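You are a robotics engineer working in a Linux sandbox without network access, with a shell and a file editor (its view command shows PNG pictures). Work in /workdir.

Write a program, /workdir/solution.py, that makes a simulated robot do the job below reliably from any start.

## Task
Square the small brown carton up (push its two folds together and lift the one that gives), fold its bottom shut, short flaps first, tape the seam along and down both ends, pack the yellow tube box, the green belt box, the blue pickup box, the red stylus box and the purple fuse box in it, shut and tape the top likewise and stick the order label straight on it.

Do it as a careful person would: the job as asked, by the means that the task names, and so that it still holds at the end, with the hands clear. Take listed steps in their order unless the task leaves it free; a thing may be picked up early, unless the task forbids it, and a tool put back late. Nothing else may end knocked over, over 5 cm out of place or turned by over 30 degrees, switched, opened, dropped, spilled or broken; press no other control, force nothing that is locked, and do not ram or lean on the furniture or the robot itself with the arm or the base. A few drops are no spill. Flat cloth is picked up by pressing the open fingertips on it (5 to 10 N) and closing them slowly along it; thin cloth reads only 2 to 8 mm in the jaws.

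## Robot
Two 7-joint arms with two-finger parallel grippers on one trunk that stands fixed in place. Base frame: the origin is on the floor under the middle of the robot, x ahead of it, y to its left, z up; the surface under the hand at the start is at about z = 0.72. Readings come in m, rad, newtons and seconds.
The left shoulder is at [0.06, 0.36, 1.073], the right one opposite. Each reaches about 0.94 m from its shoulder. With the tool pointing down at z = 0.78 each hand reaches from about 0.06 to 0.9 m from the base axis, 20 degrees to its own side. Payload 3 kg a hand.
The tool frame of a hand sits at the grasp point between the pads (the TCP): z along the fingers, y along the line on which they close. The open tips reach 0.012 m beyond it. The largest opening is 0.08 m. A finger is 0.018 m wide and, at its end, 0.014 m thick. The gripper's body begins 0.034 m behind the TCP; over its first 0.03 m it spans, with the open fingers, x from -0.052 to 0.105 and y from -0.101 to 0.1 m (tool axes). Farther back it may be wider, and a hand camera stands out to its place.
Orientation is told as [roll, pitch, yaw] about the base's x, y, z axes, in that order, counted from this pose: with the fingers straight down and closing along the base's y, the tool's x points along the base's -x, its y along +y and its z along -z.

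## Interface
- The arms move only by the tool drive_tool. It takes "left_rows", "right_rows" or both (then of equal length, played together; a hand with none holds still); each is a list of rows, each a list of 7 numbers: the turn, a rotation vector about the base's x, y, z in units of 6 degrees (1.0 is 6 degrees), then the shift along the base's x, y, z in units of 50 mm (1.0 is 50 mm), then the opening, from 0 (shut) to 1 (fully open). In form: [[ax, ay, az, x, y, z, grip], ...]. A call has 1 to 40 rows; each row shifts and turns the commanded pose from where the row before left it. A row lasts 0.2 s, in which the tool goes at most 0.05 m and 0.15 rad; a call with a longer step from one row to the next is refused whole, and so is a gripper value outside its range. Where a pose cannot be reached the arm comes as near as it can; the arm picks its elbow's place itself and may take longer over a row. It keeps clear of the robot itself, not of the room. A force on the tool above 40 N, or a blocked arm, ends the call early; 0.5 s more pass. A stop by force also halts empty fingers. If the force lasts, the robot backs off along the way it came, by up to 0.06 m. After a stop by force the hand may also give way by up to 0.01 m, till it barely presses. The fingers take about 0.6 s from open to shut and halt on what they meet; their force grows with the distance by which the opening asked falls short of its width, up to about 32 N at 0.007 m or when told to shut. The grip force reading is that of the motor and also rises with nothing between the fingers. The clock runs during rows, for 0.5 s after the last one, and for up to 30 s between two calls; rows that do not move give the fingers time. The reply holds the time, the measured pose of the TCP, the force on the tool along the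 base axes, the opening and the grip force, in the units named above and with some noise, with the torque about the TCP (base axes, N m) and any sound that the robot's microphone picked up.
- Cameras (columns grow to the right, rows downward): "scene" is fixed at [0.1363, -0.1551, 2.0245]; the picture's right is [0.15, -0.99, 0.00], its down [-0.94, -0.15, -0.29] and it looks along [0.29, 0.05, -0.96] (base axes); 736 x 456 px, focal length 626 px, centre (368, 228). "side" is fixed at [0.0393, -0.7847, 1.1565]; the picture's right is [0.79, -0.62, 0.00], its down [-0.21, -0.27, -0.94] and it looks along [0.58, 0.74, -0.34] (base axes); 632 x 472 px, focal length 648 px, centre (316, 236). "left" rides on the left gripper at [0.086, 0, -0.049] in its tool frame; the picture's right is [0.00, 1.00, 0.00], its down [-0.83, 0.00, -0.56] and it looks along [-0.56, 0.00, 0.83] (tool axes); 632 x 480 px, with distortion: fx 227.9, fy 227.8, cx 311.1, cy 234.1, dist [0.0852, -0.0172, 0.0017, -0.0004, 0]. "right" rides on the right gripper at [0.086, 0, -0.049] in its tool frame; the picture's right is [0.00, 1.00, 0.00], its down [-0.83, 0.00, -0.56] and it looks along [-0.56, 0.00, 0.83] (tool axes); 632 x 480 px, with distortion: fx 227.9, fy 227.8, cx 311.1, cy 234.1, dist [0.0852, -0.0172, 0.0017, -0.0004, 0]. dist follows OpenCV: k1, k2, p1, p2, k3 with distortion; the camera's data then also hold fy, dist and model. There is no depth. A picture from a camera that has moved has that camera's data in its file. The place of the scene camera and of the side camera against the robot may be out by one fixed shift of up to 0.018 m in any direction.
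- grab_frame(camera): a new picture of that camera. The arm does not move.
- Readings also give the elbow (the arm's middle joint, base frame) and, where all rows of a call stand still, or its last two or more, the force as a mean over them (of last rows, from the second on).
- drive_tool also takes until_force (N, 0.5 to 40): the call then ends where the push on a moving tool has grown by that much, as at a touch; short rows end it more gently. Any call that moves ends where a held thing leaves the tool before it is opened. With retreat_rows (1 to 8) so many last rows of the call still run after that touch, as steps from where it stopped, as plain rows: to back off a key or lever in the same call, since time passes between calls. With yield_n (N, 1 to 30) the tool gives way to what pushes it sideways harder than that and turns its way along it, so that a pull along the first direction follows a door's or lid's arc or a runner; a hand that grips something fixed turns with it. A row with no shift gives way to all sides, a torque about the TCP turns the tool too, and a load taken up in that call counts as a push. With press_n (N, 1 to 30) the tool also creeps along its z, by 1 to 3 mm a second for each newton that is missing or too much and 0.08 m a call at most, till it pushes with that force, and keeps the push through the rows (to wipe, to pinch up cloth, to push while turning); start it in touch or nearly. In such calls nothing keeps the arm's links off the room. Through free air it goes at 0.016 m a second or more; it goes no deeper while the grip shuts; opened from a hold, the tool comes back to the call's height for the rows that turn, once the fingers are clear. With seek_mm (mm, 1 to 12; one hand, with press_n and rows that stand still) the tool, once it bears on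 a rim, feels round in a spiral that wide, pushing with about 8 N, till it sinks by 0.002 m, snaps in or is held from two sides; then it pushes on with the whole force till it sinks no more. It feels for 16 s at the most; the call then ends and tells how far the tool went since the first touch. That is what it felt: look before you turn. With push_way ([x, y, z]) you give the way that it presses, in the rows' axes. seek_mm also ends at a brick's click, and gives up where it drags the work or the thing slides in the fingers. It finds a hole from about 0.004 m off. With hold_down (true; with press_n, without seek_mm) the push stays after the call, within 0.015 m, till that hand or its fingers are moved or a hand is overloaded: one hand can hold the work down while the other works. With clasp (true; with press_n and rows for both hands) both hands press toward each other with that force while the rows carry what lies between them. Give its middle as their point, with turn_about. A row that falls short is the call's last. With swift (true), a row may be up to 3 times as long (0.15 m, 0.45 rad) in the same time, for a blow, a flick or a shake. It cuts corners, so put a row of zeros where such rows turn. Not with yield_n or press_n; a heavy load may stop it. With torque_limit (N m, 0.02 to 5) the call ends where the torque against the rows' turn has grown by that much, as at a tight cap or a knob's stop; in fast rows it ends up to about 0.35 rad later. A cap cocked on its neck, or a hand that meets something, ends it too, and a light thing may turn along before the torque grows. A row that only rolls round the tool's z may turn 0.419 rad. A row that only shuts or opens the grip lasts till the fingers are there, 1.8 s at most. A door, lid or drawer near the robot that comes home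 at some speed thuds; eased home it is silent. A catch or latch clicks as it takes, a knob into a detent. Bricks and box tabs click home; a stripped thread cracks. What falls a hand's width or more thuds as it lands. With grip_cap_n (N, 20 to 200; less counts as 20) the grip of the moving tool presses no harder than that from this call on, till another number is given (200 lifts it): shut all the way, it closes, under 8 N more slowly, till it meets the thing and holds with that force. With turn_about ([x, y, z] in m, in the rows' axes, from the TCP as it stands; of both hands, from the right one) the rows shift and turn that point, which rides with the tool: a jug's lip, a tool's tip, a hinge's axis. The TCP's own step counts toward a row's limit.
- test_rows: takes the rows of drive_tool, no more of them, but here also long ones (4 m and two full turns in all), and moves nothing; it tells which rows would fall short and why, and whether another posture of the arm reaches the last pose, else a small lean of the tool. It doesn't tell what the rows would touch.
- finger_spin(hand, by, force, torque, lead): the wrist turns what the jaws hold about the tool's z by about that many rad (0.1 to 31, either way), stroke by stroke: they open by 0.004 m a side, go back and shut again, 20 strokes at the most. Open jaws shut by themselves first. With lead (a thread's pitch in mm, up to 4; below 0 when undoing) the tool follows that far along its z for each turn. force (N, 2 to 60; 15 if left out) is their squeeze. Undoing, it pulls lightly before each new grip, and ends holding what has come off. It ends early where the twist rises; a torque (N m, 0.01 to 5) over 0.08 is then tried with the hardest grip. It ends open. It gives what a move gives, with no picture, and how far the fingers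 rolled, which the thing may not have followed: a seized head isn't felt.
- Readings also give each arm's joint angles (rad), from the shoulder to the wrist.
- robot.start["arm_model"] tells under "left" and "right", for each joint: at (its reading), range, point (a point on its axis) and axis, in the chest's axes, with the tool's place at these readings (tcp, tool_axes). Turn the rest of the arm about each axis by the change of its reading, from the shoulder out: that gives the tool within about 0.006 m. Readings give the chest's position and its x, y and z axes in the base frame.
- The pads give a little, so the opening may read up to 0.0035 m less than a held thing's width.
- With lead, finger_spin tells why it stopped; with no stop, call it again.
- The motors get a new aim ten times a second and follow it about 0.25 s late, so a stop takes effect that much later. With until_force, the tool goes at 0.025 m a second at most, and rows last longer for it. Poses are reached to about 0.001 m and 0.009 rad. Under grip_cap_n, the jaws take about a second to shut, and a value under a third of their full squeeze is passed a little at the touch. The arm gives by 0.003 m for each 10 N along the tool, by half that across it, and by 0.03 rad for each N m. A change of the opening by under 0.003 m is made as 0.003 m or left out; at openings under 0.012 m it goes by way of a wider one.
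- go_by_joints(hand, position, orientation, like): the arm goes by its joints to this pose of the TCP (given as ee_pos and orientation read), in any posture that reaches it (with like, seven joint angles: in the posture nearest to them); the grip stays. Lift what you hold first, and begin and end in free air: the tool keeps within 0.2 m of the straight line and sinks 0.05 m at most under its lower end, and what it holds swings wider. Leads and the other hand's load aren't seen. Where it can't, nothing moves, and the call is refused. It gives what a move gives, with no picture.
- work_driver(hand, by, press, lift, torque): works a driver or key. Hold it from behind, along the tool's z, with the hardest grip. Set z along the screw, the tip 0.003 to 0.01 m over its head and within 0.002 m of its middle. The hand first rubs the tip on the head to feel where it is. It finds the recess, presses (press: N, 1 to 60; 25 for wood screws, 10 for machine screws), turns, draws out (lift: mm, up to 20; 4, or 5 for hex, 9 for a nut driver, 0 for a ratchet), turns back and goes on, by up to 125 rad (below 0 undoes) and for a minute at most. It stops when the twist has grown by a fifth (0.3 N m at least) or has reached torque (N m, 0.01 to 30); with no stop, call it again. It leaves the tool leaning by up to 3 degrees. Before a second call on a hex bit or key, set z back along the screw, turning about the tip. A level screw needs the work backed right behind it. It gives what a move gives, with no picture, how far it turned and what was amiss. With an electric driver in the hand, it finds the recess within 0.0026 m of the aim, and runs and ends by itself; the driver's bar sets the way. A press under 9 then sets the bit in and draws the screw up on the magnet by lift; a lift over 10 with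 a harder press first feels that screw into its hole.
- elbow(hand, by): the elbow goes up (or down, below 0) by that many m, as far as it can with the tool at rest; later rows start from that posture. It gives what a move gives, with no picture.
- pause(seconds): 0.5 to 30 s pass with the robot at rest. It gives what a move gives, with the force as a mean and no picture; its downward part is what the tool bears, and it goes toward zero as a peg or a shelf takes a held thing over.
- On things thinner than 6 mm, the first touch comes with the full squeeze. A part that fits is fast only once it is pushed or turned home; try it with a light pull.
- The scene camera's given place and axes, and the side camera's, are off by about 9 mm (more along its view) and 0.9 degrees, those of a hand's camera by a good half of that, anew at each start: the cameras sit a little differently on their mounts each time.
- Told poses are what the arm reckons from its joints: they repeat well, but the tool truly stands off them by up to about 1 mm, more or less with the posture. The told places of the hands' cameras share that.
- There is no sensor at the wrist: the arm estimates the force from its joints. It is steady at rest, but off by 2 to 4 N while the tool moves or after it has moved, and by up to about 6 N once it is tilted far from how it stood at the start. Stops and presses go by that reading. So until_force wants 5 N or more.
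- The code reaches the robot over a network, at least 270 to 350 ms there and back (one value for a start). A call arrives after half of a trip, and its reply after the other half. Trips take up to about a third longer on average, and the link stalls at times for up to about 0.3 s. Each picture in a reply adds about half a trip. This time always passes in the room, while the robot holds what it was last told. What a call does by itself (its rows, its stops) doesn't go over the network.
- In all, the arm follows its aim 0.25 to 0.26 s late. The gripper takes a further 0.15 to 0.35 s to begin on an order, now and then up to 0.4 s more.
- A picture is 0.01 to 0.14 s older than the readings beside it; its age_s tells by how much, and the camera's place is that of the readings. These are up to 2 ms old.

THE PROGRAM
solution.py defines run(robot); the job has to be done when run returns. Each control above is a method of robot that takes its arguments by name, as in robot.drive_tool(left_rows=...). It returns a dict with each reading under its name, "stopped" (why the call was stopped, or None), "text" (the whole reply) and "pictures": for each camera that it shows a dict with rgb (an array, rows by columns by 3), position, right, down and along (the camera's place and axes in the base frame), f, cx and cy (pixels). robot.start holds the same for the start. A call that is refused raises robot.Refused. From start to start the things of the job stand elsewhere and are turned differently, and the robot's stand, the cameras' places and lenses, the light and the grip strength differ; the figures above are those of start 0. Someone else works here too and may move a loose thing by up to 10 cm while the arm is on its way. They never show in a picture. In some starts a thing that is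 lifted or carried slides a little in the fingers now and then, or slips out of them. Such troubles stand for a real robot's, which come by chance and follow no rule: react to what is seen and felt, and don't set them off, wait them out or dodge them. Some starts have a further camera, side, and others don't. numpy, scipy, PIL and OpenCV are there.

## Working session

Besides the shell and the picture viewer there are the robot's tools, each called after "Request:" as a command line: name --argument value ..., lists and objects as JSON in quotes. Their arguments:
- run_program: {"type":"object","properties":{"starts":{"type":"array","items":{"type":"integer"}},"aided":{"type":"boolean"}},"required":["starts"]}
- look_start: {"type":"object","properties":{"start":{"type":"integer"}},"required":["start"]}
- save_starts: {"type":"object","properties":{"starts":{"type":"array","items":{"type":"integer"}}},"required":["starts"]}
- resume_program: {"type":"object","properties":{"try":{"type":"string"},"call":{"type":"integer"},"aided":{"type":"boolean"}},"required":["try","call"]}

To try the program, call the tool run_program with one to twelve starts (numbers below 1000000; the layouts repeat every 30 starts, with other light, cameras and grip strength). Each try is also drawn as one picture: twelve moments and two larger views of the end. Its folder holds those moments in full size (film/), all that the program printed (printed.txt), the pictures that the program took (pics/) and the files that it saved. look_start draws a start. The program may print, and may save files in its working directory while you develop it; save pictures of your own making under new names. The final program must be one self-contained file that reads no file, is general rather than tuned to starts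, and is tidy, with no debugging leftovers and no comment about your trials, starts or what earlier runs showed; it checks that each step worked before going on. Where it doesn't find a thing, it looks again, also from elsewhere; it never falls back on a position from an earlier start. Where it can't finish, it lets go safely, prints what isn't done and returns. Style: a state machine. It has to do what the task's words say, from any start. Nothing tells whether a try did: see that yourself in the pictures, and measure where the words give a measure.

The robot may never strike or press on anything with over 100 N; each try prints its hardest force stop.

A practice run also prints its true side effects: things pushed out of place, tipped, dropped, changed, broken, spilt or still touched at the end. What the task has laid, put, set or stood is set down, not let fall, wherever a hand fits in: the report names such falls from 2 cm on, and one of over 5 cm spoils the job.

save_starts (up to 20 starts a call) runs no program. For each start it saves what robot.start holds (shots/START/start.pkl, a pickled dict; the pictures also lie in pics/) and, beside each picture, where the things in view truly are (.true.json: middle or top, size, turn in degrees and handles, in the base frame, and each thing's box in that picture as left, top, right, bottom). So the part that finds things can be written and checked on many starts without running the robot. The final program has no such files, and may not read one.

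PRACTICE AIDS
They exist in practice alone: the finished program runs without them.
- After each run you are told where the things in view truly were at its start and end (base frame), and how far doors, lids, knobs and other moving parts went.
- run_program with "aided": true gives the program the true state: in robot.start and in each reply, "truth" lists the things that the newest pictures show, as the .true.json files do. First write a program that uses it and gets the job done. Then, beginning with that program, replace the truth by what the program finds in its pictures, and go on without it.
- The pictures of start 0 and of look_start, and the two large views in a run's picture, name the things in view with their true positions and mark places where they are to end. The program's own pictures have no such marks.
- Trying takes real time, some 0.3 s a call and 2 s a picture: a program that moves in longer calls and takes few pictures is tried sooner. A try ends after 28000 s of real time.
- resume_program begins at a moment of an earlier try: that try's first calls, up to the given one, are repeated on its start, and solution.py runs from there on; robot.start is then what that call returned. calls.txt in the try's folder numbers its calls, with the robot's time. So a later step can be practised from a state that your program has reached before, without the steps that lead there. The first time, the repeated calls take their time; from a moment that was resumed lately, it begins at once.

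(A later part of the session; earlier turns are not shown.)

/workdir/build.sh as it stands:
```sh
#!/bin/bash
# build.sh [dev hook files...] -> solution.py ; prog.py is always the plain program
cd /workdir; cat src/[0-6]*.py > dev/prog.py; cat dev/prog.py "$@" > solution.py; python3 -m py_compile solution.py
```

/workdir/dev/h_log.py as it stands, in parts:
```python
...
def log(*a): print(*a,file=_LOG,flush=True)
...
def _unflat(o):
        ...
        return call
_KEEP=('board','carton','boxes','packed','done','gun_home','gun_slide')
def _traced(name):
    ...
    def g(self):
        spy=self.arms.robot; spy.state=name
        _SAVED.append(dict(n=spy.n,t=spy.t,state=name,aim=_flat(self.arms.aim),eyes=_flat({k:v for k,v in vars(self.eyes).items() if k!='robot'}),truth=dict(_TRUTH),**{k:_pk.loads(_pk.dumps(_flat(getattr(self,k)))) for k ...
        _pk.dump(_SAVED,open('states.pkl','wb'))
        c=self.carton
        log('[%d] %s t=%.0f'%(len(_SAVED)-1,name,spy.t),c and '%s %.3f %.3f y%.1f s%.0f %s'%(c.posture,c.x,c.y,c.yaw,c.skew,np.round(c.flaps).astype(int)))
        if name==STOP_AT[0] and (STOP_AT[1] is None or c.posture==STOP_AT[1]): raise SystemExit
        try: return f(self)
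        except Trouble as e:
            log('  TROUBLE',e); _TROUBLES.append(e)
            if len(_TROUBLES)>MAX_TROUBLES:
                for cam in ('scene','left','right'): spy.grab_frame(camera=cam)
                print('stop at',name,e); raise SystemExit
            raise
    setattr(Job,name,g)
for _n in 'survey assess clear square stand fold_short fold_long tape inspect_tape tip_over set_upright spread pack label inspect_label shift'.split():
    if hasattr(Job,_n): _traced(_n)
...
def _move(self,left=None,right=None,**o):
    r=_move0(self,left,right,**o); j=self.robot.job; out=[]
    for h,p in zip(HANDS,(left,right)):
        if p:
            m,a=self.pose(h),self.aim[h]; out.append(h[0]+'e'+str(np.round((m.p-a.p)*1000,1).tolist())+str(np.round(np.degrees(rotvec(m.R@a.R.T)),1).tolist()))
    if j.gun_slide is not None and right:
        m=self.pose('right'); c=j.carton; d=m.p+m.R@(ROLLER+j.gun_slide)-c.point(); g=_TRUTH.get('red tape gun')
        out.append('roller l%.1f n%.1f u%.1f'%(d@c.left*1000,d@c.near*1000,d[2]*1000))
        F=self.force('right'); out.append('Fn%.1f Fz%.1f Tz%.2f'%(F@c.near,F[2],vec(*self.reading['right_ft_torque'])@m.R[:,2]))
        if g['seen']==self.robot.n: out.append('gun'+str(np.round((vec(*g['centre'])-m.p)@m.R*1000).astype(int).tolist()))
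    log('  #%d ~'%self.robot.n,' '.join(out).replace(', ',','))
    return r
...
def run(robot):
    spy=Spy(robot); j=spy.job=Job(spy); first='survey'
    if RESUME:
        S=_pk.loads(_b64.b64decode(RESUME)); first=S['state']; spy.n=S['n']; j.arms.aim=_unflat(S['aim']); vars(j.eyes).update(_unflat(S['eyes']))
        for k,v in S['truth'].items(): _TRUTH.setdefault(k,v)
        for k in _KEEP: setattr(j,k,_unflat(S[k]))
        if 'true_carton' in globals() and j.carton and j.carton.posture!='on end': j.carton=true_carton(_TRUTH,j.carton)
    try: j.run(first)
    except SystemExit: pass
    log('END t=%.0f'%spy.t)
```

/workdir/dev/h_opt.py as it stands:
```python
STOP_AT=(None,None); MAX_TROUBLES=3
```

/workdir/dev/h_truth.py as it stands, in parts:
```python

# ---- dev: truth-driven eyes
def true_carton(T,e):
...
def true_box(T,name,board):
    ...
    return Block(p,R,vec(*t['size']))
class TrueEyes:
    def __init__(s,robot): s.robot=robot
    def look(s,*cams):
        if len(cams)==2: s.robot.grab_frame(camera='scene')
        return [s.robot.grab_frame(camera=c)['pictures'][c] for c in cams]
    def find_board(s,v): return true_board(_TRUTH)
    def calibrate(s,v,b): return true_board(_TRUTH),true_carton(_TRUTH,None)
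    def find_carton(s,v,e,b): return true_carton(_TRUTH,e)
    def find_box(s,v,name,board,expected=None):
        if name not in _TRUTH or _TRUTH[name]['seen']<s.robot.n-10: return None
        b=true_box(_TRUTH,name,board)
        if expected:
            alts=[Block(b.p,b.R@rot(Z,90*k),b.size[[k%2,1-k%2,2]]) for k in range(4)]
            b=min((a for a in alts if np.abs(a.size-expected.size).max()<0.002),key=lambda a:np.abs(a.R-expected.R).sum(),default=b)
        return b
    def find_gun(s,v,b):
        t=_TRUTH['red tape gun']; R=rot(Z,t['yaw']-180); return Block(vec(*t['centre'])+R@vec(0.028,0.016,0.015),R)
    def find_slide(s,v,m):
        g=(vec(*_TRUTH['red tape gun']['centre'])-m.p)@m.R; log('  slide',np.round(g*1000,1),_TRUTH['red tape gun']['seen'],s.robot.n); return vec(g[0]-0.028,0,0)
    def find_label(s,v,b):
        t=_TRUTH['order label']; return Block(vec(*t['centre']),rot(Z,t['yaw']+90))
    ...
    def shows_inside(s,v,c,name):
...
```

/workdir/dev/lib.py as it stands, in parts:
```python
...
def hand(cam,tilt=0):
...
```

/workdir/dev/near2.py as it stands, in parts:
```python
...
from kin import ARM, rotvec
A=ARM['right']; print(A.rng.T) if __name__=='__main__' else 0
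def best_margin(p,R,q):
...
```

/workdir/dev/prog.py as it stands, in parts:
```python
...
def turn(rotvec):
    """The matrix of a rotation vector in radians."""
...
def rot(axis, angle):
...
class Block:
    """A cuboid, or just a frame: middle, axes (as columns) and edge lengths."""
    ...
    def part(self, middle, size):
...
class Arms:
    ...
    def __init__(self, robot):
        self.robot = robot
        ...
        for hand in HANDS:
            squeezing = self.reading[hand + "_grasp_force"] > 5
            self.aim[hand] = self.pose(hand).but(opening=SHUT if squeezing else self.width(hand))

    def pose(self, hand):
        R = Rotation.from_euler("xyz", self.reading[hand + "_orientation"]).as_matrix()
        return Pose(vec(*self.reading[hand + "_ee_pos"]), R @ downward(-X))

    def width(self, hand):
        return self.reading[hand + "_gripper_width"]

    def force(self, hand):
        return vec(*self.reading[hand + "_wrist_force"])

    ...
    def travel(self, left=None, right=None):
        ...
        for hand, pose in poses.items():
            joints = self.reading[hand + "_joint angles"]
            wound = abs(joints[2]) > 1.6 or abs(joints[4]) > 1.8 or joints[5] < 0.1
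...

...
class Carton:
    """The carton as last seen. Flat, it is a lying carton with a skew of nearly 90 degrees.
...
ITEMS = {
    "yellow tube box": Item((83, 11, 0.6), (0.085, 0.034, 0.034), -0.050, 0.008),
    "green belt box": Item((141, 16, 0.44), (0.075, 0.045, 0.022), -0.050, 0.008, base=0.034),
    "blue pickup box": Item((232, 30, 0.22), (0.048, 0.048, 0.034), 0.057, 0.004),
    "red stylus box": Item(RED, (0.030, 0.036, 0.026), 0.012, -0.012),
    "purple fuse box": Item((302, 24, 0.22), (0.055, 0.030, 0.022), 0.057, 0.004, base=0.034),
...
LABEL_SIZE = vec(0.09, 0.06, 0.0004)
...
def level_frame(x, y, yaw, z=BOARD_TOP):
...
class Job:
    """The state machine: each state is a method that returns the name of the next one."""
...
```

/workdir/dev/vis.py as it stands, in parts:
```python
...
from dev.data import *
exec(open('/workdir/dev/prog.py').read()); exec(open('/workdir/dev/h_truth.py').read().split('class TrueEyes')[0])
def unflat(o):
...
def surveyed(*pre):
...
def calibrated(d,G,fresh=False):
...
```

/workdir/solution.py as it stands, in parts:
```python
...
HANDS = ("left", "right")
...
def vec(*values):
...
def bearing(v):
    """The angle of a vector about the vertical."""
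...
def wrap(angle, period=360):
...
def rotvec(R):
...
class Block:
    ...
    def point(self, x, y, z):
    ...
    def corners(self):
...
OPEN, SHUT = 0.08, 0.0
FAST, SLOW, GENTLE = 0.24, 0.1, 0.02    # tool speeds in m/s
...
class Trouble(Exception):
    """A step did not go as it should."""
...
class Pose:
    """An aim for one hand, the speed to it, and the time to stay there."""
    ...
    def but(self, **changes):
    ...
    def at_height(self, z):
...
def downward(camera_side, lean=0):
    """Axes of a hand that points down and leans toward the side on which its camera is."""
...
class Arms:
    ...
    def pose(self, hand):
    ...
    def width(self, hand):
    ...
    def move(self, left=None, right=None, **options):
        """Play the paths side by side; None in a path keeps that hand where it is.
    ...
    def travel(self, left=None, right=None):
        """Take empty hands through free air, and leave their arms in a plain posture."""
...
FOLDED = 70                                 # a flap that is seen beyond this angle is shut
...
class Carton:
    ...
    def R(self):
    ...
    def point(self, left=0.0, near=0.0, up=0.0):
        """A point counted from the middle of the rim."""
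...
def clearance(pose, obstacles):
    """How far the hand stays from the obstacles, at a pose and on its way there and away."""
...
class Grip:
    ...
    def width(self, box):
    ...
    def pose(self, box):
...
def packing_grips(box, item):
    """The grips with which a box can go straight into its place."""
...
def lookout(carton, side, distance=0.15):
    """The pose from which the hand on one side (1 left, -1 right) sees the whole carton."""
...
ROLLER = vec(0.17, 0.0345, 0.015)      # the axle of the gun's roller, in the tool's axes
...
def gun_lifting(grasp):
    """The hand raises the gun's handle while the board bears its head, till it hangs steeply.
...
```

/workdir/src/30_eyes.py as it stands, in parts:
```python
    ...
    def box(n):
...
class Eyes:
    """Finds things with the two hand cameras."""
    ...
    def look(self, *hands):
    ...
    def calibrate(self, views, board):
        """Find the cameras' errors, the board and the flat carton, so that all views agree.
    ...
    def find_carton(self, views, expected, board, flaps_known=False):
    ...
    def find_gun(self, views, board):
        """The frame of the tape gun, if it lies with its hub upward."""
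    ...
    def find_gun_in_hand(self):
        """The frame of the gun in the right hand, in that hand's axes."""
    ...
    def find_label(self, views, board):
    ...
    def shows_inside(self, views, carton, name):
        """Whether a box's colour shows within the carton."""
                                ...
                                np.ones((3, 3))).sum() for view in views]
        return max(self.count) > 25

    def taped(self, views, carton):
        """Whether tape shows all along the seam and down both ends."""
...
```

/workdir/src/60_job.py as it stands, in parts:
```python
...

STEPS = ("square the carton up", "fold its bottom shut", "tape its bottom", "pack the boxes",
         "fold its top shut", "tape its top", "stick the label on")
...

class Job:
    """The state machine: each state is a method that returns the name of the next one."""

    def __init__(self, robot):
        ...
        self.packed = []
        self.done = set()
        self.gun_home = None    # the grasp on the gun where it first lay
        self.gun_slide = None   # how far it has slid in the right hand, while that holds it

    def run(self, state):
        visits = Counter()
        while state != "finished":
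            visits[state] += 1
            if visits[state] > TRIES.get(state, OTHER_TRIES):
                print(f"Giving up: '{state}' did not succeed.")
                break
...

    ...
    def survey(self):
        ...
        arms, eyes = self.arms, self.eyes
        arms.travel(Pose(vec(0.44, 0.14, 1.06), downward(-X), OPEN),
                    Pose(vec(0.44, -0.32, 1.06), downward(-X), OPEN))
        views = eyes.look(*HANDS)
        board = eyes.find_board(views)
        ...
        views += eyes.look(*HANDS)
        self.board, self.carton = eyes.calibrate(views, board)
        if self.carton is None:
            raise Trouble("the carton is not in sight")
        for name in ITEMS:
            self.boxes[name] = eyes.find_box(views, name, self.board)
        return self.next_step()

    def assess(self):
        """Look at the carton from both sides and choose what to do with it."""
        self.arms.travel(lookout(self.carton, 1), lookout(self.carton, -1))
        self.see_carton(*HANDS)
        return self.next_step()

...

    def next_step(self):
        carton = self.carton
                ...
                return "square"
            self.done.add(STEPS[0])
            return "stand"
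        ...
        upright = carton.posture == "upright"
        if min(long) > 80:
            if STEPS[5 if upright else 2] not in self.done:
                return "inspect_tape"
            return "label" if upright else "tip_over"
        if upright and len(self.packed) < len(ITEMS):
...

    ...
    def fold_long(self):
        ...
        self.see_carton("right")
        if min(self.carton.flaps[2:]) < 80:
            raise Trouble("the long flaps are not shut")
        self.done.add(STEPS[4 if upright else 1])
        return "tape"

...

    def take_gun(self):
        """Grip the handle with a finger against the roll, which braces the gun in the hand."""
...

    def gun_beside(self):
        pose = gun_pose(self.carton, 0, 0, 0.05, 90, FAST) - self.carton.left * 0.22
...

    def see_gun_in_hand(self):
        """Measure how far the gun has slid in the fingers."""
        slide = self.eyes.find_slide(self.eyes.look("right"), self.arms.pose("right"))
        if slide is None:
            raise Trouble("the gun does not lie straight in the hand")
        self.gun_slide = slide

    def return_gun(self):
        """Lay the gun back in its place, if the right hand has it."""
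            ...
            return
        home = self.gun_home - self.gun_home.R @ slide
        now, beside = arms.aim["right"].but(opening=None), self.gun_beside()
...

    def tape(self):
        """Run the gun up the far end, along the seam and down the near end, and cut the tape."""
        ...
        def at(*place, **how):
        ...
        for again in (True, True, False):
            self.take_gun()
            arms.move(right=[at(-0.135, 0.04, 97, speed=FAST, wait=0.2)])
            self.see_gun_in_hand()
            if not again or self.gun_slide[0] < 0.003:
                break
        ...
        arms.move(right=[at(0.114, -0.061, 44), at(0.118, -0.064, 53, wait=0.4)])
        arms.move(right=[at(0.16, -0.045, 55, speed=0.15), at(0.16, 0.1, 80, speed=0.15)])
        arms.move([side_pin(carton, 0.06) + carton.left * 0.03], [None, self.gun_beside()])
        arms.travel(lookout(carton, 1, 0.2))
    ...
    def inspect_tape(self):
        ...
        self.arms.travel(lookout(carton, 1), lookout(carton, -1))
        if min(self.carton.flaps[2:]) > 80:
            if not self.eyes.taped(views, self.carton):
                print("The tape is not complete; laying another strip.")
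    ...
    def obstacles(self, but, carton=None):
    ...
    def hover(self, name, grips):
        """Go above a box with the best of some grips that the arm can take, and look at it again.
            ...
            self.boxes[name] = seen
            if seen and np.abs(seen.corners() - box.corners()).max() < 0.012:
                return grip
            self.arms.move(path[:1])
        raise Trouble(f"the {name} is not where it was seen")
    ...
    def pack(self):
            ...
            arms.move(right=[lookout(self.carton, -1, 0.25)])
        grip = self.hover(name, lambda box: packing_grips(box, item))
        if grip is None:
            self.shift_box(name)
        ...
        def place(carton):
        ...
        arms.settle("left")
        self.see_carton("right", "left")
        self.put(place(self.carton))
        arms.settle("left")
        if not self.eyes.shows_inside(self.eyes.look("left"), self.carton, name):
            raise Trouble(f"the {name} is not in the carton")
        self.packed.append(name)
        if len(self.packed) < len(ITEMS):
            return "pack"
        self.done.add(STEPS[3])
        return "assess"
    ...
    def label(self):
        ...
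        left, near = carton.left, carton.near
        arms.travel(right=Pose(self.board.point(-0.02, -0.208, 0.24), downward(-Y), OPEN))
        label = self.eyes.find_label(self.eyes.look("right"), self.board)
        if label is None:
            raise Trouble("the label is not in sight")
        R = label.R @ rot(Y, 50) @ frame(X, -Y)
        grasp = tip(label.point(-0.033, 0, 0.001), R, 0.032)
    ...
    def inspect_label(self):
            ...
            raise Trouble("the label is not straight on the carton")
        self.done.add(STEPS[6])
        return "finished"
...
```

```bash
cd /workdir; export OMP_NUM_THREADS=1; sed -i 's/max(self.count) > 25/max(self.count) > 10/' src/30_eyes.py; python3 - <<'E'
s=open('src/60_job.py').read()
def rep(a,b,n=1):
    global s
    assert s.count(a)>=1,a
    assert n==0 or s.count(a)==n,(a,s.count(a))
    s=s.replace(a,b)
def between(a,b,new):
    global s
    i=s.index(a); j=s.index(b,i); s=s[:i]+new+s[j:]
between('STEPS = (','class Job:','''SQUARE_UP, FOLD_BOTTOM, TAPE_BOTTOM, PACK, FOLD_TOP, TAPE_TOP, STOW_GUN, STICK_LABEL = STEPS = (
    "square the carton up", "fold its bottom shut", "tape its bottom", "pack the boxes",
    "fold its top shut", "tape its top", "put the tape gun back", "stick the label on")
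TRIES = {"assess": 60, "pack": 14, "clear": 6, "fold_short": 7, "fold_long": 7, "tape": 7,
         "inspect_tape": 9, "stow_gun": 5}
OTHER_TRIES = 4


''')
between('        self.done = set()','        while state != "finished"','''        self.done = set()
        self.strips = Counter()     # of tape, by the carton's posture
        self.inspected = set()      # the postures in which taping is over
        self.gun_home = None        # the grasp on the gun where it first lay
        self.gun_taken = None       # how it lay in the right hand when that shut on it
        self.gun_slide = None       # how far its roller has moved since, while the hand holds it
        self.visits = Counter()

    def run(self, state):
''')
rep('            visits[state] += 1\n            if visits[state] >','            self.visits[state] += 1\n            if self.visits[state] >')
rep('''        arms.travel(Pose(vec(0.44, 0.14, 1.06), downward(-X), OPEN),
                    Pose(vec(0.44, -0.32, 1.06), downward(-X), OPEN))
''','''        elsewhere = vec(0.04, 0, 0.03) * (self.visits["survey"] - 1)
        arms.travel(*(Pose(vec(0.44, y, 1.06) + elsewhere, downward(-X), OPEN) for y in (0.14, -0.32)))
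''')
rep('''        self.board, self.carton = eyes.calibrate(views, board)
        if self.carton is None:
            raise Trouble("the carton is not in sight")
''','''        views, self.board, self.carton = eyes.calibrate(views, board)
''')
between('''        self.arms.travel(lookout(self.carton, 1), lookout(self.carton, -1))
        self.see_carton(*HANDS)''','    def next_step','''        for distance, up in ((0.15, 0.0), (0.22, 0.06), (0.14, 0.14)):
            self.arms.travel(*(lookout(self.carton, side, distance) + Z * up for side in (1, -1)))
            carton = self.eyes.find_carton(self.eyes.look(*HANDS), self.carton, self.board)
            if carton:
                self.carton = carton
                return self.next_step()
        raise Trouble("the carton is not in sight")

    def see_carton(self, *cameras, flaps_known=False):
        """Measure the carton again from where the hands are."""
        views = self.eyes.look(*cameras)
        carton = self.eyes.find_carton(views, self.carton, self.board, flaps_known)
        if carton is None or carton.posture != self.carton.posture:
            raise Trouble("the carton does not stand as it should")
        self.carton = carton
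        return views

''')
rep("self.done.add(STEPS[0])","self.done.add(SQUARE_UP)")
rep('''        if min(long) > 80:
            if STEPS[5 if upright else 2] not in self.done:
                return "inspect_tape"
''','''        if min(long) > FOLDED:
            if carton.posture not in self.inspected:
                return "inspect_tape"
            if STOW_GUN not in self.done and self.visits["stow_gun"] < (5 if upright else 2):
                return "stow_gun"
''')
rep("        if min(self.carton.flaps[2:]) < 80:","        if min(self.carton.flaps[2:]) < FOLDED:")
rep("self.done.add(STEPS[4 if upright else 1])","self.done.add(FOLD_TOP if upright else FOLD_BOTTOM)")
between('    def take_gun(self):','    def gun_beside','''    def search_gun(self):
        """Look for the gun, from one place after another; returns the grasp on it."""
        for x, y, z in ((-0.03, -0.3, 0.22), (-0.1, -0.22, 0.27), (0.02, -0.22, 0.27),
                        (-0.1, -0.4, 0.27)):
            self.arms.travel(right=Pose(self.board.point(x, y, z), downward(-X), OPEN))
            gun = self.eyes.find_gun(self.eyes.look("right"), self.board)
            if gun:
                grasp = Pose(gun.p, gun.R @ downward(-X))
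                self.gun_home = self.gun_home or grasp
                return grasp
        raise Trouble("the tape gun is not in sight")

    def take_gun(self, grasp):
        """Grip the handle with a finger against the roll, which braces the gun in the hand."""
        arms, grasp = self.arms, grasp.but(opening=0.044)
        behind, grasp = grasp - grasp.R[:, 0] * 0.008, grasp + grasp.R[:, 0] * 0.001
        self.done.discard(STOW_GUN)
        arms.move(right=[behind + Z * 0.1, behind + Z * 0.02, behind.but(speed=0.04),
                         grasp.but(speed=GENTLE), grasp.but(opening=SHUT, wait=0.4)])
        self.gun_taken = self.eyes.find_gun_in_hand()
        if self.gun_taken is None or abs(arms.width("right") - 0.022) > 0.004:
            raise Trouble("the gun's handle is not between the fingers")
        self.gun_slide = np.zeros(3)
        lifting = gun_lifting(grasp)
        arms.move(right=lifting + [lifting[-1].at_height(1.0) + X * 0.02, self.gun_beside()])

''')
rep('''        slide = self.eyes.find_slide(self.eyes.look("right"), self.arms.pose("right"))
        if slide is None:
            raise Trouble("the gun does not lie straight in the hand")
        self.gun_slide = slide
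''','''        gun = self.eyes.find_gun_in_hand()
        if gun is None:
            raise Trouble("the gun does not lie straight in the hand")
        roller = downward(-X) @ ROLLER
        self.gun_slide = (gun.point(*roller) - self.gun_taken.point(*roller)) * vec(1, 0, 1)
''')
rep("home = self.gun_home - self.gun_home.R @ slide","home = self.gun_home - self.gun_home.R[:, 0] * slide[0]")
rep('''    def tape(self):''','''    def stow_gun(self):
        """Make sure that the gun lies in its place."""
        grasp, home = self.search_gun(), self.gun_home
        if np.linalg.norm(grasp.p - home.p) < 0.02 and np.linalg.norm(rotvec(grasp.R @ home.R.T)) < 0.2:
            self.done.add(STOW_GUN)
        else:
            self.take_gun(grasp)
            self.return_gun()
        return self.next_step()

    def tape(self):''')
rep("            self.take_gun()\n","            self.take_gun(self.search_gun())\n")
rep("            if not again or self.gun_slide[0] < 0.003:","            if not again or (abs(self.gun_slide[0]) < 0.003 and abs(self.gun_slide[2]) < 0.01):")
rep('''        arms.move(right=[at(0.16, -0.045, 55, speed=0.15), at(0.16, 0.1, 80, speed=0.15)])
''','''        self.strips[carton.posture] += 1
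        arms.move(right=[at(0.16, -0.045, 55, speed=0.15), at(0.16, 0.1, 80, speed=0.15)])
''')
between('''        if min(self.carton.flaps[2:]) > 80:
            if not self.eyes.taped''','''        return self.next_step()

    # Boxes''','''        if min(self.carton.flaps[2:]) > FOLDED:
            if self.eyes.taped(views, self.carton):
                self.done.add(TAPE_TOP if carton.posture == "upright" else TAPE_BOTTOM)
            elif self.strips[carton.posture] < 2:
                print("The tape is not complete; laying another strip.")
                return "tape"
            self.inspected.add(carton.posture)
''')
rep('''            if seen and np.abs(seen.corners() - box.corners()).max() < 0.012:
                return grip
''','''            if (seen and np.abs(seen.corners() - box.corners()).max() < 0.012
                    and clearance(grip.pose(seen), self.obstacles(name)) > 0):
                return grip
''')
rep('''        grip = self.hover(name, lambda box: packing_grips(box, item))
''','''        if self.boxes[name] is None and self.lies_inside(name):     # it slipped into the carton
            return self.count_packed(name)
        grip = self.hover(name, lambda box: packing_grips(box, item))
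''')
rep('''        self.see_carton("right", "left")
''','''        self.see_carton(*HANDS, flaps_known=True)
''')
between('''        if not self.eyes.shows_inside(self.eyes.look("left"), self.carton, name):''','''        self.packed.append(name)''','''        if not (self.eyes.shows_inside(self.eyes.look("left"), self.carton, name)
                or self.lies_inside(name)):
            raise Trouble(f"the {name} is not in the carton")
        return self.count_packed(name)

    def lies_inside(self, name):
        """Look into the carton for a box, from the near end and from the side."""
        for way in (self.carton.near, self.carton.left):
            self.arms.travel(Pose(self.carton.point(0, 0, 0.16) - way * 0.05, downward(way), OPEN))
            if self.eyes.shows_inside(self.eyes.look("left"), self.carton, name):
                return True
        return False

    def count_packed(self, name):
''')
rep("self.done.add(STEPS[3])","self.done.add(PACK)")
rep("self.done.add(STEPS[6])","self.done.add(STICK_LABEL)")
rep('''        arms.travel(right=Pose(self.board.point(-0.02, -0.208, 0.24), downward(-Y), OPEN))
        label = self.eyes.find_label(self.eyes.look("right"), self.board)
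        if label is None:
            raise Trouble("the label is not in sight")
''','''        for x, z, camera_side in ((-0.02, 0.24, -Y), (0.03, 0.2, -X)):
            arms.travel(right=Pose(self.board.point(x, -0.208, z), downward(camera_side), OPEN))
            label = self.eyes.find_label(self.eyes.look("right"), self.board)
            if label:
                break
        else:
            raise Trouble("the label is not in sight")
''')
open('src/60_job.py','w').write(s)

s=open('dev/h_log.py').read()
rep("if k!='robot'}","if k in('mounts','casts')}")
rep("_KEEP=('board','carton','boxes','packed','done','gun_home','gun_slide')","_KEEP=('board','carton','boxes','packed','done','gun_home','gun_slide','gun_taken','strips','inspected')")
rep("label inspect_label shift'","label inspect_label shift stow_gun'")
rep("        if g['seen']==self.robot.n","        if g and g['seen']==self.robot.n")
rep("        for k in _KEEP: setattr(j,k,_unflat(S[k]))\n        if 'true_carton' in globals() and j.carton and j.carton.posture!='on end': j.carton=true_carton(_TRUTH,j.carton)\n","        for k in _KEEP: setattr(j,k,_unflat(S[k]))\n")
open('dev/h_log.py','w').write(s)
t=open('dev/h_truth.py').read().split('class TrueEyes')[0].replace('truth-driven eyes','compare the eyes with the truth')
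t+='''def _watch(name,tell):
    f=getattr(Eyes,name)
    def g(self,*a,**k):
        self.fits=[]; self.support=0; t0=_time.process_time(); r=f(self,*a,**k)
        try: more=tell(self,r,*a)
        except Exception as e: more=repr(e)
        log('  see',name[:12],'s%.2f'%self.support,self.fits[:8],'%.0fs'%(_time.process_time()-t0),str(more).replace('np.float64','').replace('array',''))
        return r
    setattr(Eyes,name,g)
def _r(v,k=1): return np.round(np.array(v,float)*k,1).tolist()
def _tc(s,c,v,e,*a):
    if c is None or not _TRUTH: return c
    t=true_carton(_TRUTH,e); return c.posture,t.posture,_r([c.x-t.x,c.y-t.y],1000),_r([c.yaw-t.yaw,c.skew-t.skew]),np.round(c.flaps).astype(int).tolist(),np.round(t.flaps).astype(int).tolist()
def _tb(s,b,v,n,*a):
    if b is None: return n,None,_TRUTH.get(n,{}).get('centre')
    o=(n[:6],_r(b.p,100),'yaw%.0f'%bearing(b.R[:,0]),'tilt%.0f'%math.degrees(math.acos(min(1,b.R[2,2]))),'h%.3f'%b.size[2])
    t=_TRUTH.get(n); return o+((_r(b.p-t['centre'],1000),t['yaw'],t['tilt']) if t else ())
_watch('find_carton',_tc); _watch('find_box',_tb)
_watch('find_gun',lambda s,g,*a:g and (_r(g.p,1000),_r(np.degrees(rotvec(g.R)))))
_watch('find_gun_in_hand',lambda s,g:g and (_r(g.p,1000),_r(g.point(*downward(-X)@ROLLER),1000)))
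_watch('find_label',lambda s,l,*a:l and (_r(l.p,1000),Eyes.label_support))
_watch('shows_inside',lambda s,r,*a:(r,_r(s.count)))
_watch('taped',lambda s,r,*a:(r,_r(s.contrast,100)))
_watch('labelled',lambda s,r,v,c:(r,Eyes.label_support,s.label and wrap(bearing(s.label.R[:,0])-c.yaw,90)))
'''
open('dev/h_cmp.py','w').write(t)
E
echo "STOP_AT=(None,None); MAX_TROUBLES=4" > dev/h_opt.py; sed -i 's/^STOP_AT/\nSTOP_AT/' dev/h_opt.py; ./build.sh dev/h_log.py dev/h_cmp.py dev/h_opt.py; python3 -m pyflakes solution.py 2>&1 | head; cat tools/s.sh
```

```text
python3.13: No module named pyflakes
#!/bin/bash
for d in /workdir/runs/$1*; do echo "== ${d##*/}"; grep -v '^  #' $d/log.txt | grep -v '\] assess' | cut -c1-${2:-130}; done
```

```bash
cd /workdir; export OMP_NUM_THREADS=1; cat > dev/mock.py <<'E'
"""Dry run of the state machine with a kinematic mock robot and mock eyes; optional random faults."""
import sys,random,os,pickle; os.chdir('/tmp')
exec(open('/workdir/dev/prog.py').read())
class Mock:
    class Refused(Exception): pass
    def __init__(s,rate):
        s.P={'left':[vec(.6,.17,1.04),downward(-X),0.08],'right':[vec(.56,-.24,.97),downward(-X),0.08]}; s.rate=rate; s.t=0; s.n=0; s.start=s.reply()
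    def reply(s,stopped=None):
        r={'stopped':stopped,'text':'heard: rip\nevery row is in reach','t':s.t}; s.n+=1
        for h,(p,R,w) in s.P.items():
            if w<0.001:
                fr=sys._getframe(); names=[]
                while fr: names.append(fr.f_code.co_name); L=fr.f_locals if fr.f_code.co_name=='pick' else locals().get('L'); fr=fr.f_back
                w=0.022 if h=='right' else L['grip'].width(L['box']) if 'pick' in names else 0.0032
            r.update({h+'_ee_pos':p.tolist(),h+'_orientation':Rotation.from_matrix(R@downward(-X).T).as_euler('xyz').tolist(),h+'_gripper_width':w,h+'_grasp_force':0,h+'_wrist_force':[0,0,0],h+'_ft_torque':[0,0,0],h+'_joint angles':[0,0,0,2,0,1,0]})
        return r
    def drive_tool(s,**k):
        for h in HANDS:
            for row in k.get(h+'_rows',[]):
                assert np.linalg.norm(row[3:6])<=1.0001 and np.linalg.norm(row[:3])*6<=8.6,row
                p,R,w=s.P[h]; s.P[h]=[p+vec(*row[3:6])*.05,turn(np.radians(vec(*row[:3])*6))@R,row[6]*.08]
        s.t+=0.85+0.2*max(len(k.get(h+'_rows',[])) for h in HANDS)
        return s.reply('the held thing left the tool' if random.random()<s.rate else None)
    def test_rows(s,**k): return s.reply()
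    def pause(s,**k): return s.reply()
    def go_by_joints(s,hand,position,orientation,like=None):
        s.P[hand][:2]=vec(*position),Rotation.from_euler('xyz',orientation).as_matrix()@downward(-X); return s.reply()
B=level_frame(0.56,-0.1,0)
class Eyes:
    def __init__(s,arms): s.arms=arms; s.box={n:Block(B.point(x,y,ITEMS[n].size[2]/2),rot(Z,90),vec(*ITEMS[n].size)) for n,(x,y) in zip(ITEMS,[(.125,.305),(.045,.305),(-.04,.35),(-.04,.2),(-.12,.305)])}
    def ok(s): return random.random()>s.arms.robot.rate*3
    def look(s,*h): s.arms.robot.t+=0.5*len(h); return []
    def find_board(s,v): return B
    def calibrate(s,v,b): return v,B,Carton('lying',*B.point(-.025,.05,0)[:2],0,88)
    def find_carton(s,v,e,b,*a): return e if s.ok() else None
    def find_box(s,v,n,b,e=None):
        if e is not None: s.box[n]=e
        return s.box[n] if s.ok() else None
    def find_gun(s,v,b,*a): return Block(B.point(.03,-.319,.044),np.eye(3)) if s.ok() else None
    def find_gun_in_hand(s): return Block(np.zeros(3),downward(-X)) if s.ok() else None
    def find_label(s,v,b): return B.part((.063,-.208,.075),LABEL_SIZE) if s.ok() else None
    def taped(s,*a): return s.ok()
    labelled=shows_inside=taped
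if __name__=='__main__':
    for seed in range(int(sys.argv[1])):
        random.seed(seed); r=Mock(0.02*(seed>0)); j=Job(r)
        if seed: import io,contextlib; o=io.StringIO(); c=contextlib.redirect_stdout(o); c.__enter__()
        j.run('survey')
        if seed: c.__exit__(None,None,None); print(seed,o.getvalue().count('\n'),o.getvalue().split('\n')[-3:][:2])
        else: print(r.t,r.n,dict(j.visits))
E
time python3 dev/mock.py 12; cat > /tmp/t.py <<'E'
exec(open('/workdir/dev/vis.py').read())
d,G=next(surveyed('061_start4')); e,_,b,c=calibrated(d,G); e.fits=[]
gs=[gs for gs in G if gs[0]['state']=='pack'][0]; n='yellow tube box'; x=true_box(gs[0]['truth'],n,b); y=e.find_box(look(e,gs),n,b,x); print(np.abs(x.corners()-y.corners()).max(),e.fits)
E
python3 /tmp/t.py
```

```text
The carton is packed, taped and labelled.
503.9499999999998 153 {'survey': 1, 'clear': 1, 'assess': 8, 'square': 1, 'stand': 1, 'fold_short': 2, 'fold_long': 2, 'tape': 2, 'inspect_tape': 2, 'stow_gun': 2, 'tip_over': 1, 'set_upright': 1, 'spread': 1, 'pack': 5, 'label': 1, 'inspect_label': 1}
1 8 ["In 'tape': the held thing left the tool", 'The carton is packed, taped and labelled.']
2 4 ["In 'fold_long': the carton does not stand as it should", 'Not done: fold its top shut.']
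3 5 ["In 'tape': the held thing left the tool", 'The carton is packed, taped and labelled.']
4 7 ['While withdrawing: the held thing left the tool', 'The carton is packed, taped and labelled.']
5 7 ["In 'pack': the held thing left the tool", 'The carton is packed, taped and labelled.']
6 6 ['The tape is not complete; laying another strip.', 'The carton is packed, taped and labelled.']
7 2 ["In 'pack': the held thing left the tool", 'The carton is packed, taped and labelled.']
8 5 ["In 'pack': the held thing left the tool", 'The carton is packed, taped and labelled.']
9 5 ["In 'fold_long': the carton does not stand as it should", 'Not done: fold its top shut.']
10 6 ["In 'label': the held thing left the tool", 'The carton is packed, taped and labelled.']
11 6 ['While withdrawing: the held thing left the tool', 'Not done: fold its top shut.']
0.0009031050950494834 [1.0]<string>:287: UserWarning: Gimbal lock detected. Setting third angle to zero since it is not possible to uniquely determine all angles.

real	0m20.887s
user	0m20.669s
sys	0m0.080s
```

```bash
cd /workdir; python3 - <<'E'
s=open('src/60_job.py').read()
s=s.replace('''        if min(long) > FOLDED:
            if carton.posture not in''','''        if min(long) > FOLDED:
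            self.done.add(FOLD_TOP if upright else FOLD_BOTTOM)
            if carton.posture not in''')
open('src/60_job.py','w').write(s)
E
./build.sh dev/h_log.py dev/h_cmp.py dev/h_opt.py
```

```text
(no output)
```

Request:
run_program --starts '[1,6,3,23,2,9,14,20,11,13]' --aided true

```text
start 1: the program ran to its end; ended at 988 s after 363 calls; force stops 0; side effects: none; picture: runs/064_start1/film.png
truly, at the start (base frame, m): small brown carton middle [0.635, 0.118, 0.732], turned -90.0 degrees; yellow tube box middle [0.857, 0.286, 0.742], turned 63.0 degrees; small brown carton inside top [0.598, 0.117, 0.801], turned -90.0 degrees; green belt box middle [0.705, 0.305, 0.741], turned -90.0 degrees; blue pickup box middle [0.538, 0.398, 0.745], turned 97.0 degrees; red stylus box middle [0.62, 0.27, 0.743], turned -90.0 degrees; purple fuse box middle [0.562, 0.3, 0.741], turned -116.0 degrees; order label middle [0.723, -0.208, 0.805], turned -90.0 degrees; small brown carton back bottom flap middle [0.557, -0.017, 0.74], turned to 0.0 degrees (shut 90.0, open 0.0); small brown carton right bottom flap middle [0.561, -0.05, 0.734], turned to -0.0 degrees (shut 90.0, open 0.0); small brown carton back wall middle [0.635, -0.017, 0.74], turned to 178.0 degrees (shut 90.0, open 0.0); small brown carton front bottom flap middle [0.557, 0.118, 0.732], turned to 0.0 degrees (shut 90.0, open 0.0); small brown carton left bottom flap middle [0.561, 0.15, 0.738], turned to 0.0 degrees (shut 90.0, open 0.0); packing job board middle [0.66, 0.0, 0.725], turned -90.0 degrees; small brown carton back top flap middle [0.713, -0.017, 0.74], turned to 0.0 degrees (shut 90.0, open 0.0); small brown carton left wall middle [0.635, 0.15, 0.738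], turned to 2.0 degrees (shut 90.0, open 0.0)
truly, at the end (base frame, m): small brown carton middle [0.613, -0.046, 0.775], turned 179.0 degrees; yellow tube box middle [0.661, 0.032, 0.754], turned -180.0 degrees; small brown carton inside top [0.614, 0.023, 0.738], turned 179.0 degrees; green belt box middle [0.66, 0.032, 0.782], turned -1.0 degrees; blue pickup box middle [0.553, 0.029, 0.754], turned -3.0 degrees; red stylus box middle [0.6, 0.011, 0.746], turned 89.0 degrees; purple fuse box middle [0.555, 0.03, 0.782], turned 179.0 degrees; order label middle [0.616, 0.057, 0.82], turned -91.0 degrees; small brown carton front top flap middle [0.614, -0.012, 0.818], turned to 90.3 degrees (shut 90.0, open 0.0); small brown carton back top flap middle [0.609, 0.058, 0.818], turned to 90.3 degrees (shut 90.0, open 0.0); small brown carton back wall middle [0.61, 0.092, 0.775], turned to 92.5 degrees (shut 90.0, open 0.0); small brown carton left top flap middle [0.679, 0.02, 0.814], turned to 89.9 degrees (shut 90.0, open 0.0); small brown carton right top flap middle [0.544, 0.025, 0.814], turned to 90.0 degrees (shut 90.0, open 0.0); label feeder middle [0.762, -0.208, 0.767], turned -90.0 degrees; small brown carton left wall middle [0.713, 0.021, 0.775], turned to 87.5 degrees (shut 90.0, open 0.0); small brown carton right wall middle [0.51, 0.025, 0.775], turned to 87.5 degrees (shut 90.0, open 0.0)
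truly, parts that move: small brown carton back bottom flap turns from 90 (shut) to 0 (open) degrees: 0 at the start, -1.5 to 90.3 on the way, 90 at the end; small brown carton right bottom flap turns from 90 (shut) to 0 (open) degrees: -0 at the start, -0 to 90.2 on the way, 89.7 at the end; small brown carton back wall turns from 90 (shut) to 0 (open) degrees: 178 at the start, 55.2 to 178 on the way, 92.5 at the end; small brown carton front bottom flap turns from 90 (shut) to 0 (open) degrees: 0 at the start, 0 to 90.4 on the way, 90 at the end; small brown carton left bottom flap turns from 90 (shut) to 0 (open) degrees: 0 at the start, 0 to 90 on the way, 89.7 at the end; small brown carton back top flap turns from 90 (shut) to 0 (open) degrees: 0 at the start, -99.5 to 90.4 on the way, 90.3 at the end; small brown carton left wall turns from 90 (shut) to 0 (open) degrees: 2 at the start, 2 to 124.8 on the way, 87.5 at the end; small brown carton left top flap turns from 90 (shut) to 0 (open) degrees: 0 at the start, 0 to 90.1 on the way, 89.9 at the end
The tape is not complete; laying another strip.
In 'pack': the red stylus box is not between the fingers
In 'pack': stopped in row 6 (left hand): the held thing left the tool; the commanded pose is now the measured one
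In 'tape': a pose was out of reach
The tape is not complete; laying another strip.
The tape is not complete; laying another strip.
Not done: tape its top.

start 6: the program ran to its end; ended at 949 s after 332 calls; force stops 0; side effects: none; picture: runs/064_start6/film.png
truly, at the start (base frame, m): small brown carton middle [0.635, -0.082, 0.732], turned -90.0 degrees; yellow tube box middle [0.854, 0.085, 0.742], turned 112.0 degrees; small brown carton inside top [0.598, -0.083, 0.801], turned -90.0 degrees; green belt box middle [0.705, 0.105, 0.741], turned -90.0 degrees; blue pickup box middle [0.819, 0.2, 0.745], turned 20.0 degrees; red stylus box middle [0.62, 0.07, 0.743], turned -90.0 degrees; purple fuse box middle [0.554, 0.093, 0.741], turned 40.0 degrees; order label middle [0.723, -0.408, 0.805], turned -90.0 degrees; small brown carton back wall middle [0.635, -0.217, 0.74], turned to 178.0 degrees (shut 90.0, open 0.0); small brown carton back bottom flap middle [0.557, -0.217, 0.74], turned to 0.0 degrees (shut 90.0, open 0.0); small brown carton right bottom flap middle [0.561, -0.25, 0.734], turned to -0.0 degrees (shut 90.0, open 0.0); small brown carton back top flap middle [0.713, -0.217, 0.74], turned to 0.0 degrees (shut 90.0, open 0.0); packing job board middle [0.66, -0.2, 0.725], turned -90.0 degrees; small brown carton front bottom flap middle [0.557, -0.082, 0.732], turned to 0.0 degrees (shut 90.0, open 0.0); small brown carton left wall middle [0.635, -0.05, 0.738], turned to 2.0 degrees (shut 90.0, open 0.0); small brown carton front top flap middle [0.713, -0.082, 0.732], turned to 0.0 degrees (shut 90.0, open 0.0)
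truly, at the end (base frame, m): small brown carton middle [0.62, -0.192, 0.775], turned -177.0 degrees; yellow tube box middle [0.661, -0.113, 0.754], turned -176.0 degrees; small brown carton inside top [0.617, -0.123, 0.738], turned -177.0 degrees; green belt box middle [0.661, -0.112, 0.782], turned 3.0 degrees; blue pickup box middle [0.556, -0.123, 0.754], turned -88.0 degrees; red stylus box middle [0.6, -0.138, 0.746], turned 92.0 degrees; purple fuse box middle [0.555, -0.122, 0.782], turned 3.0 degrees; order label middle [0.611, -0.087, 0.82], turned -87.0 degrees; small brown carton front top flap middle [0.619, -0.157, 0.818], turned to 89.8 degrees (shut 90.0, open 0.0); small brown carton back top flap middle [0.608, -0.088, 0.818], turned to 90.0 degrees (shut 90.0, open 0.0); small brown carton left top flap middle [0.681, -0.121, 0.814], turned to 89.7 degrees (shut 90.0, open 0.0); small brown carton back wall middle [0.606, -0.054, 0.775], turned to 92.8 degrees (shut 90.0, open 0.0); small brown carton right top flap middle [0.546, -0.125, 0.814], turned to 89.7 degrees (shut 90.0, open 0.0); small brown carton left wall middle [0.715, -0.117, 0.775], turned to 87.2 degrees (shut 90.0, open 0.0); small brown carton right wall middle [0.512, -0.129, 0.775], turned to 87.2 degrees (shut 90.0, open 0.0); label feeder middle [0.761, -0.408, 0.767], turned -90.0 degrees
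truly, parts that move: small brown carton back wall turns from 90 (shut) to 0 (open) degrees: 178 at the start, 55.7 to 178 on the way, 92.8 at the end; small brown carton back bottom flap turns from 90 (shut) to 0 (open) degrees: 0 at the start, -1.5 to 90.3 on the way, 90 at the end; small brown carton right bottom flap turns from 90 (shut) to 0 (open) degrees: -0 at the start, -0 to 90 on the way, 89.7 at the end; small brown carton back top flap turns from 90 (shut) to 0 (open) degrees: 0 at the start, -100.2 to 90.2 on the way, 90 at the end; small brown carton front bottom flap turns from 90 (shut) to 0 (open) degrees: 0 at the start, 0 to 90.4 on the way, 90 at the end; small brown carton left wall turns from 90 (shut) to 0 (open) degrees: 2 at the start, 2 to 124.3 on the way, 87.2 at the end; small brown carton front top flap turns from 90 (shut) to 0 (open) degrees: 0 at the start, -100 to 90.3 on the way, 89.8 at the end; small brown carton left bottom flap turns from 90 (shut) to 0 (open) degrees: 0 at the start, 0 to 90 on the way, 89.7 at the end
In 'pack': a pose was out of reach
The tape is not complete; laying another strip.
Not done: tape its top.

start 3: the program ran to its end; ended at 889 s after 302 calls; force stops 2, the hardest at 46 N; side effects: sc gun is still touched; picture: runs/064_start3/film.png
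truly, at the start (base frame, m): small brown carton middle [0.435, 0.068, 0.732], turned -90.0 degrees; yellow tube box middle [0.585, 0.255, 0.747], turned -90.0 degrees; small brown carton inside top [0.398, 0.067, 0.801], turned -90.0 degrees; green belt box middle [0.505, 0.255, 0.741], turned -90.0 degrees; blue pickup box middle [0.366, 0.329, 0.747], turned 95.0 degrees; red stylus box middle [0.651, 0.192, 0.733], turned 96.0 degrees; purple fuse box middle [0.34, 0.255, 0.741], turned -90.0 degrees; order label middle [0.523, -0.258, 0.805], turned -90.0 degrees; small brown carton back wall middle [0.435, -0.067, 0.74], turned to 178.0 degrees (shut 90.0, open 0.0); small brown carton back bottom flap middle [0.357, -0.067, 0.74], turned to 0.0 degrees (shut 90.0, open 0.0); small brown carton back top flap middle [0.513, -0.067, 0.74], turned to 0.0 degrees (shut 90.0, open 0.0); packing job board middle [0.46, -0.05, 0.725], turned -90.0 degrees; small brown carton front bottom flap middle [0.357, 0.068, 0.732], turned to 0.0 degrees (shut 90.0, open 0.0); small brown carton left wall middle [0.435, 0.1, 0.738], turned to 2.0 degrees (shut 90.0, open 0.0); small brown carton left bottom flap middle [0.361, 0.1, 0.738], turned to 0.0 degrees (shut 90.0, open 0.0); small brown carton front top flap middle [0.513, 0.068, 0.732], turned to 0.0 degrees (shut 90.0, open 0.0)
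truly, at the end (base frame, m): small brown carton middle [0.436, -0.015, 0.775], turned -146.0 degrees; yellow tube box middle [0.433, 0.074, 0.754], turned 33.0 degrees; small brown carton inside top [0.398, 0.043, 0.738], turned -146.0 degrees; green belt box middle [0.431, 0.074, 0.782], turned 33.0 degrees; blue pickup box middle [0.345, 0.011, 0.754], turned 32.0 degrees; red stylus box middle [0.391, 0.021, 0.746], turned -58.0 degrees; purple fuse box middle [0.344, 0.013, 0.782], turned -147.0 degrees; order label middle [0.523, -0.258, 0.805], turned -90.0 degrees; red tape gun middle [0.557, -0.111, 1.01], turned -65.0 degrees; small brown carton back top flap middle [0.373, 0.068, 0.818], turned to 89.6 degrees (shut 90.0, open 0.0); small brown carton back wall middle [0.354, 0.097, 0.775], turned to 92.8 degrees (shut 90.0, open 0.0); small brown carton right top flap middle [0.338, 0.005, 0.814], turned to 89.6 degrees (shut 90.0, open 0.0); small brown carton left top flap middle [0.452, 0.077, 0.814], turned to 89.6 degrees (shut 90.0, open 0.0); small brown carton front top flap middle [0.417, 0.014, 0.818], turned to 89.8 degrees (shut 90.0, open 0.0); label feeder middle [0.561, -0.258, 0.767], turned -90.0 degrees; carton leaflet middle [0.733, -0.05, 0.853], turned -90.0 degrees
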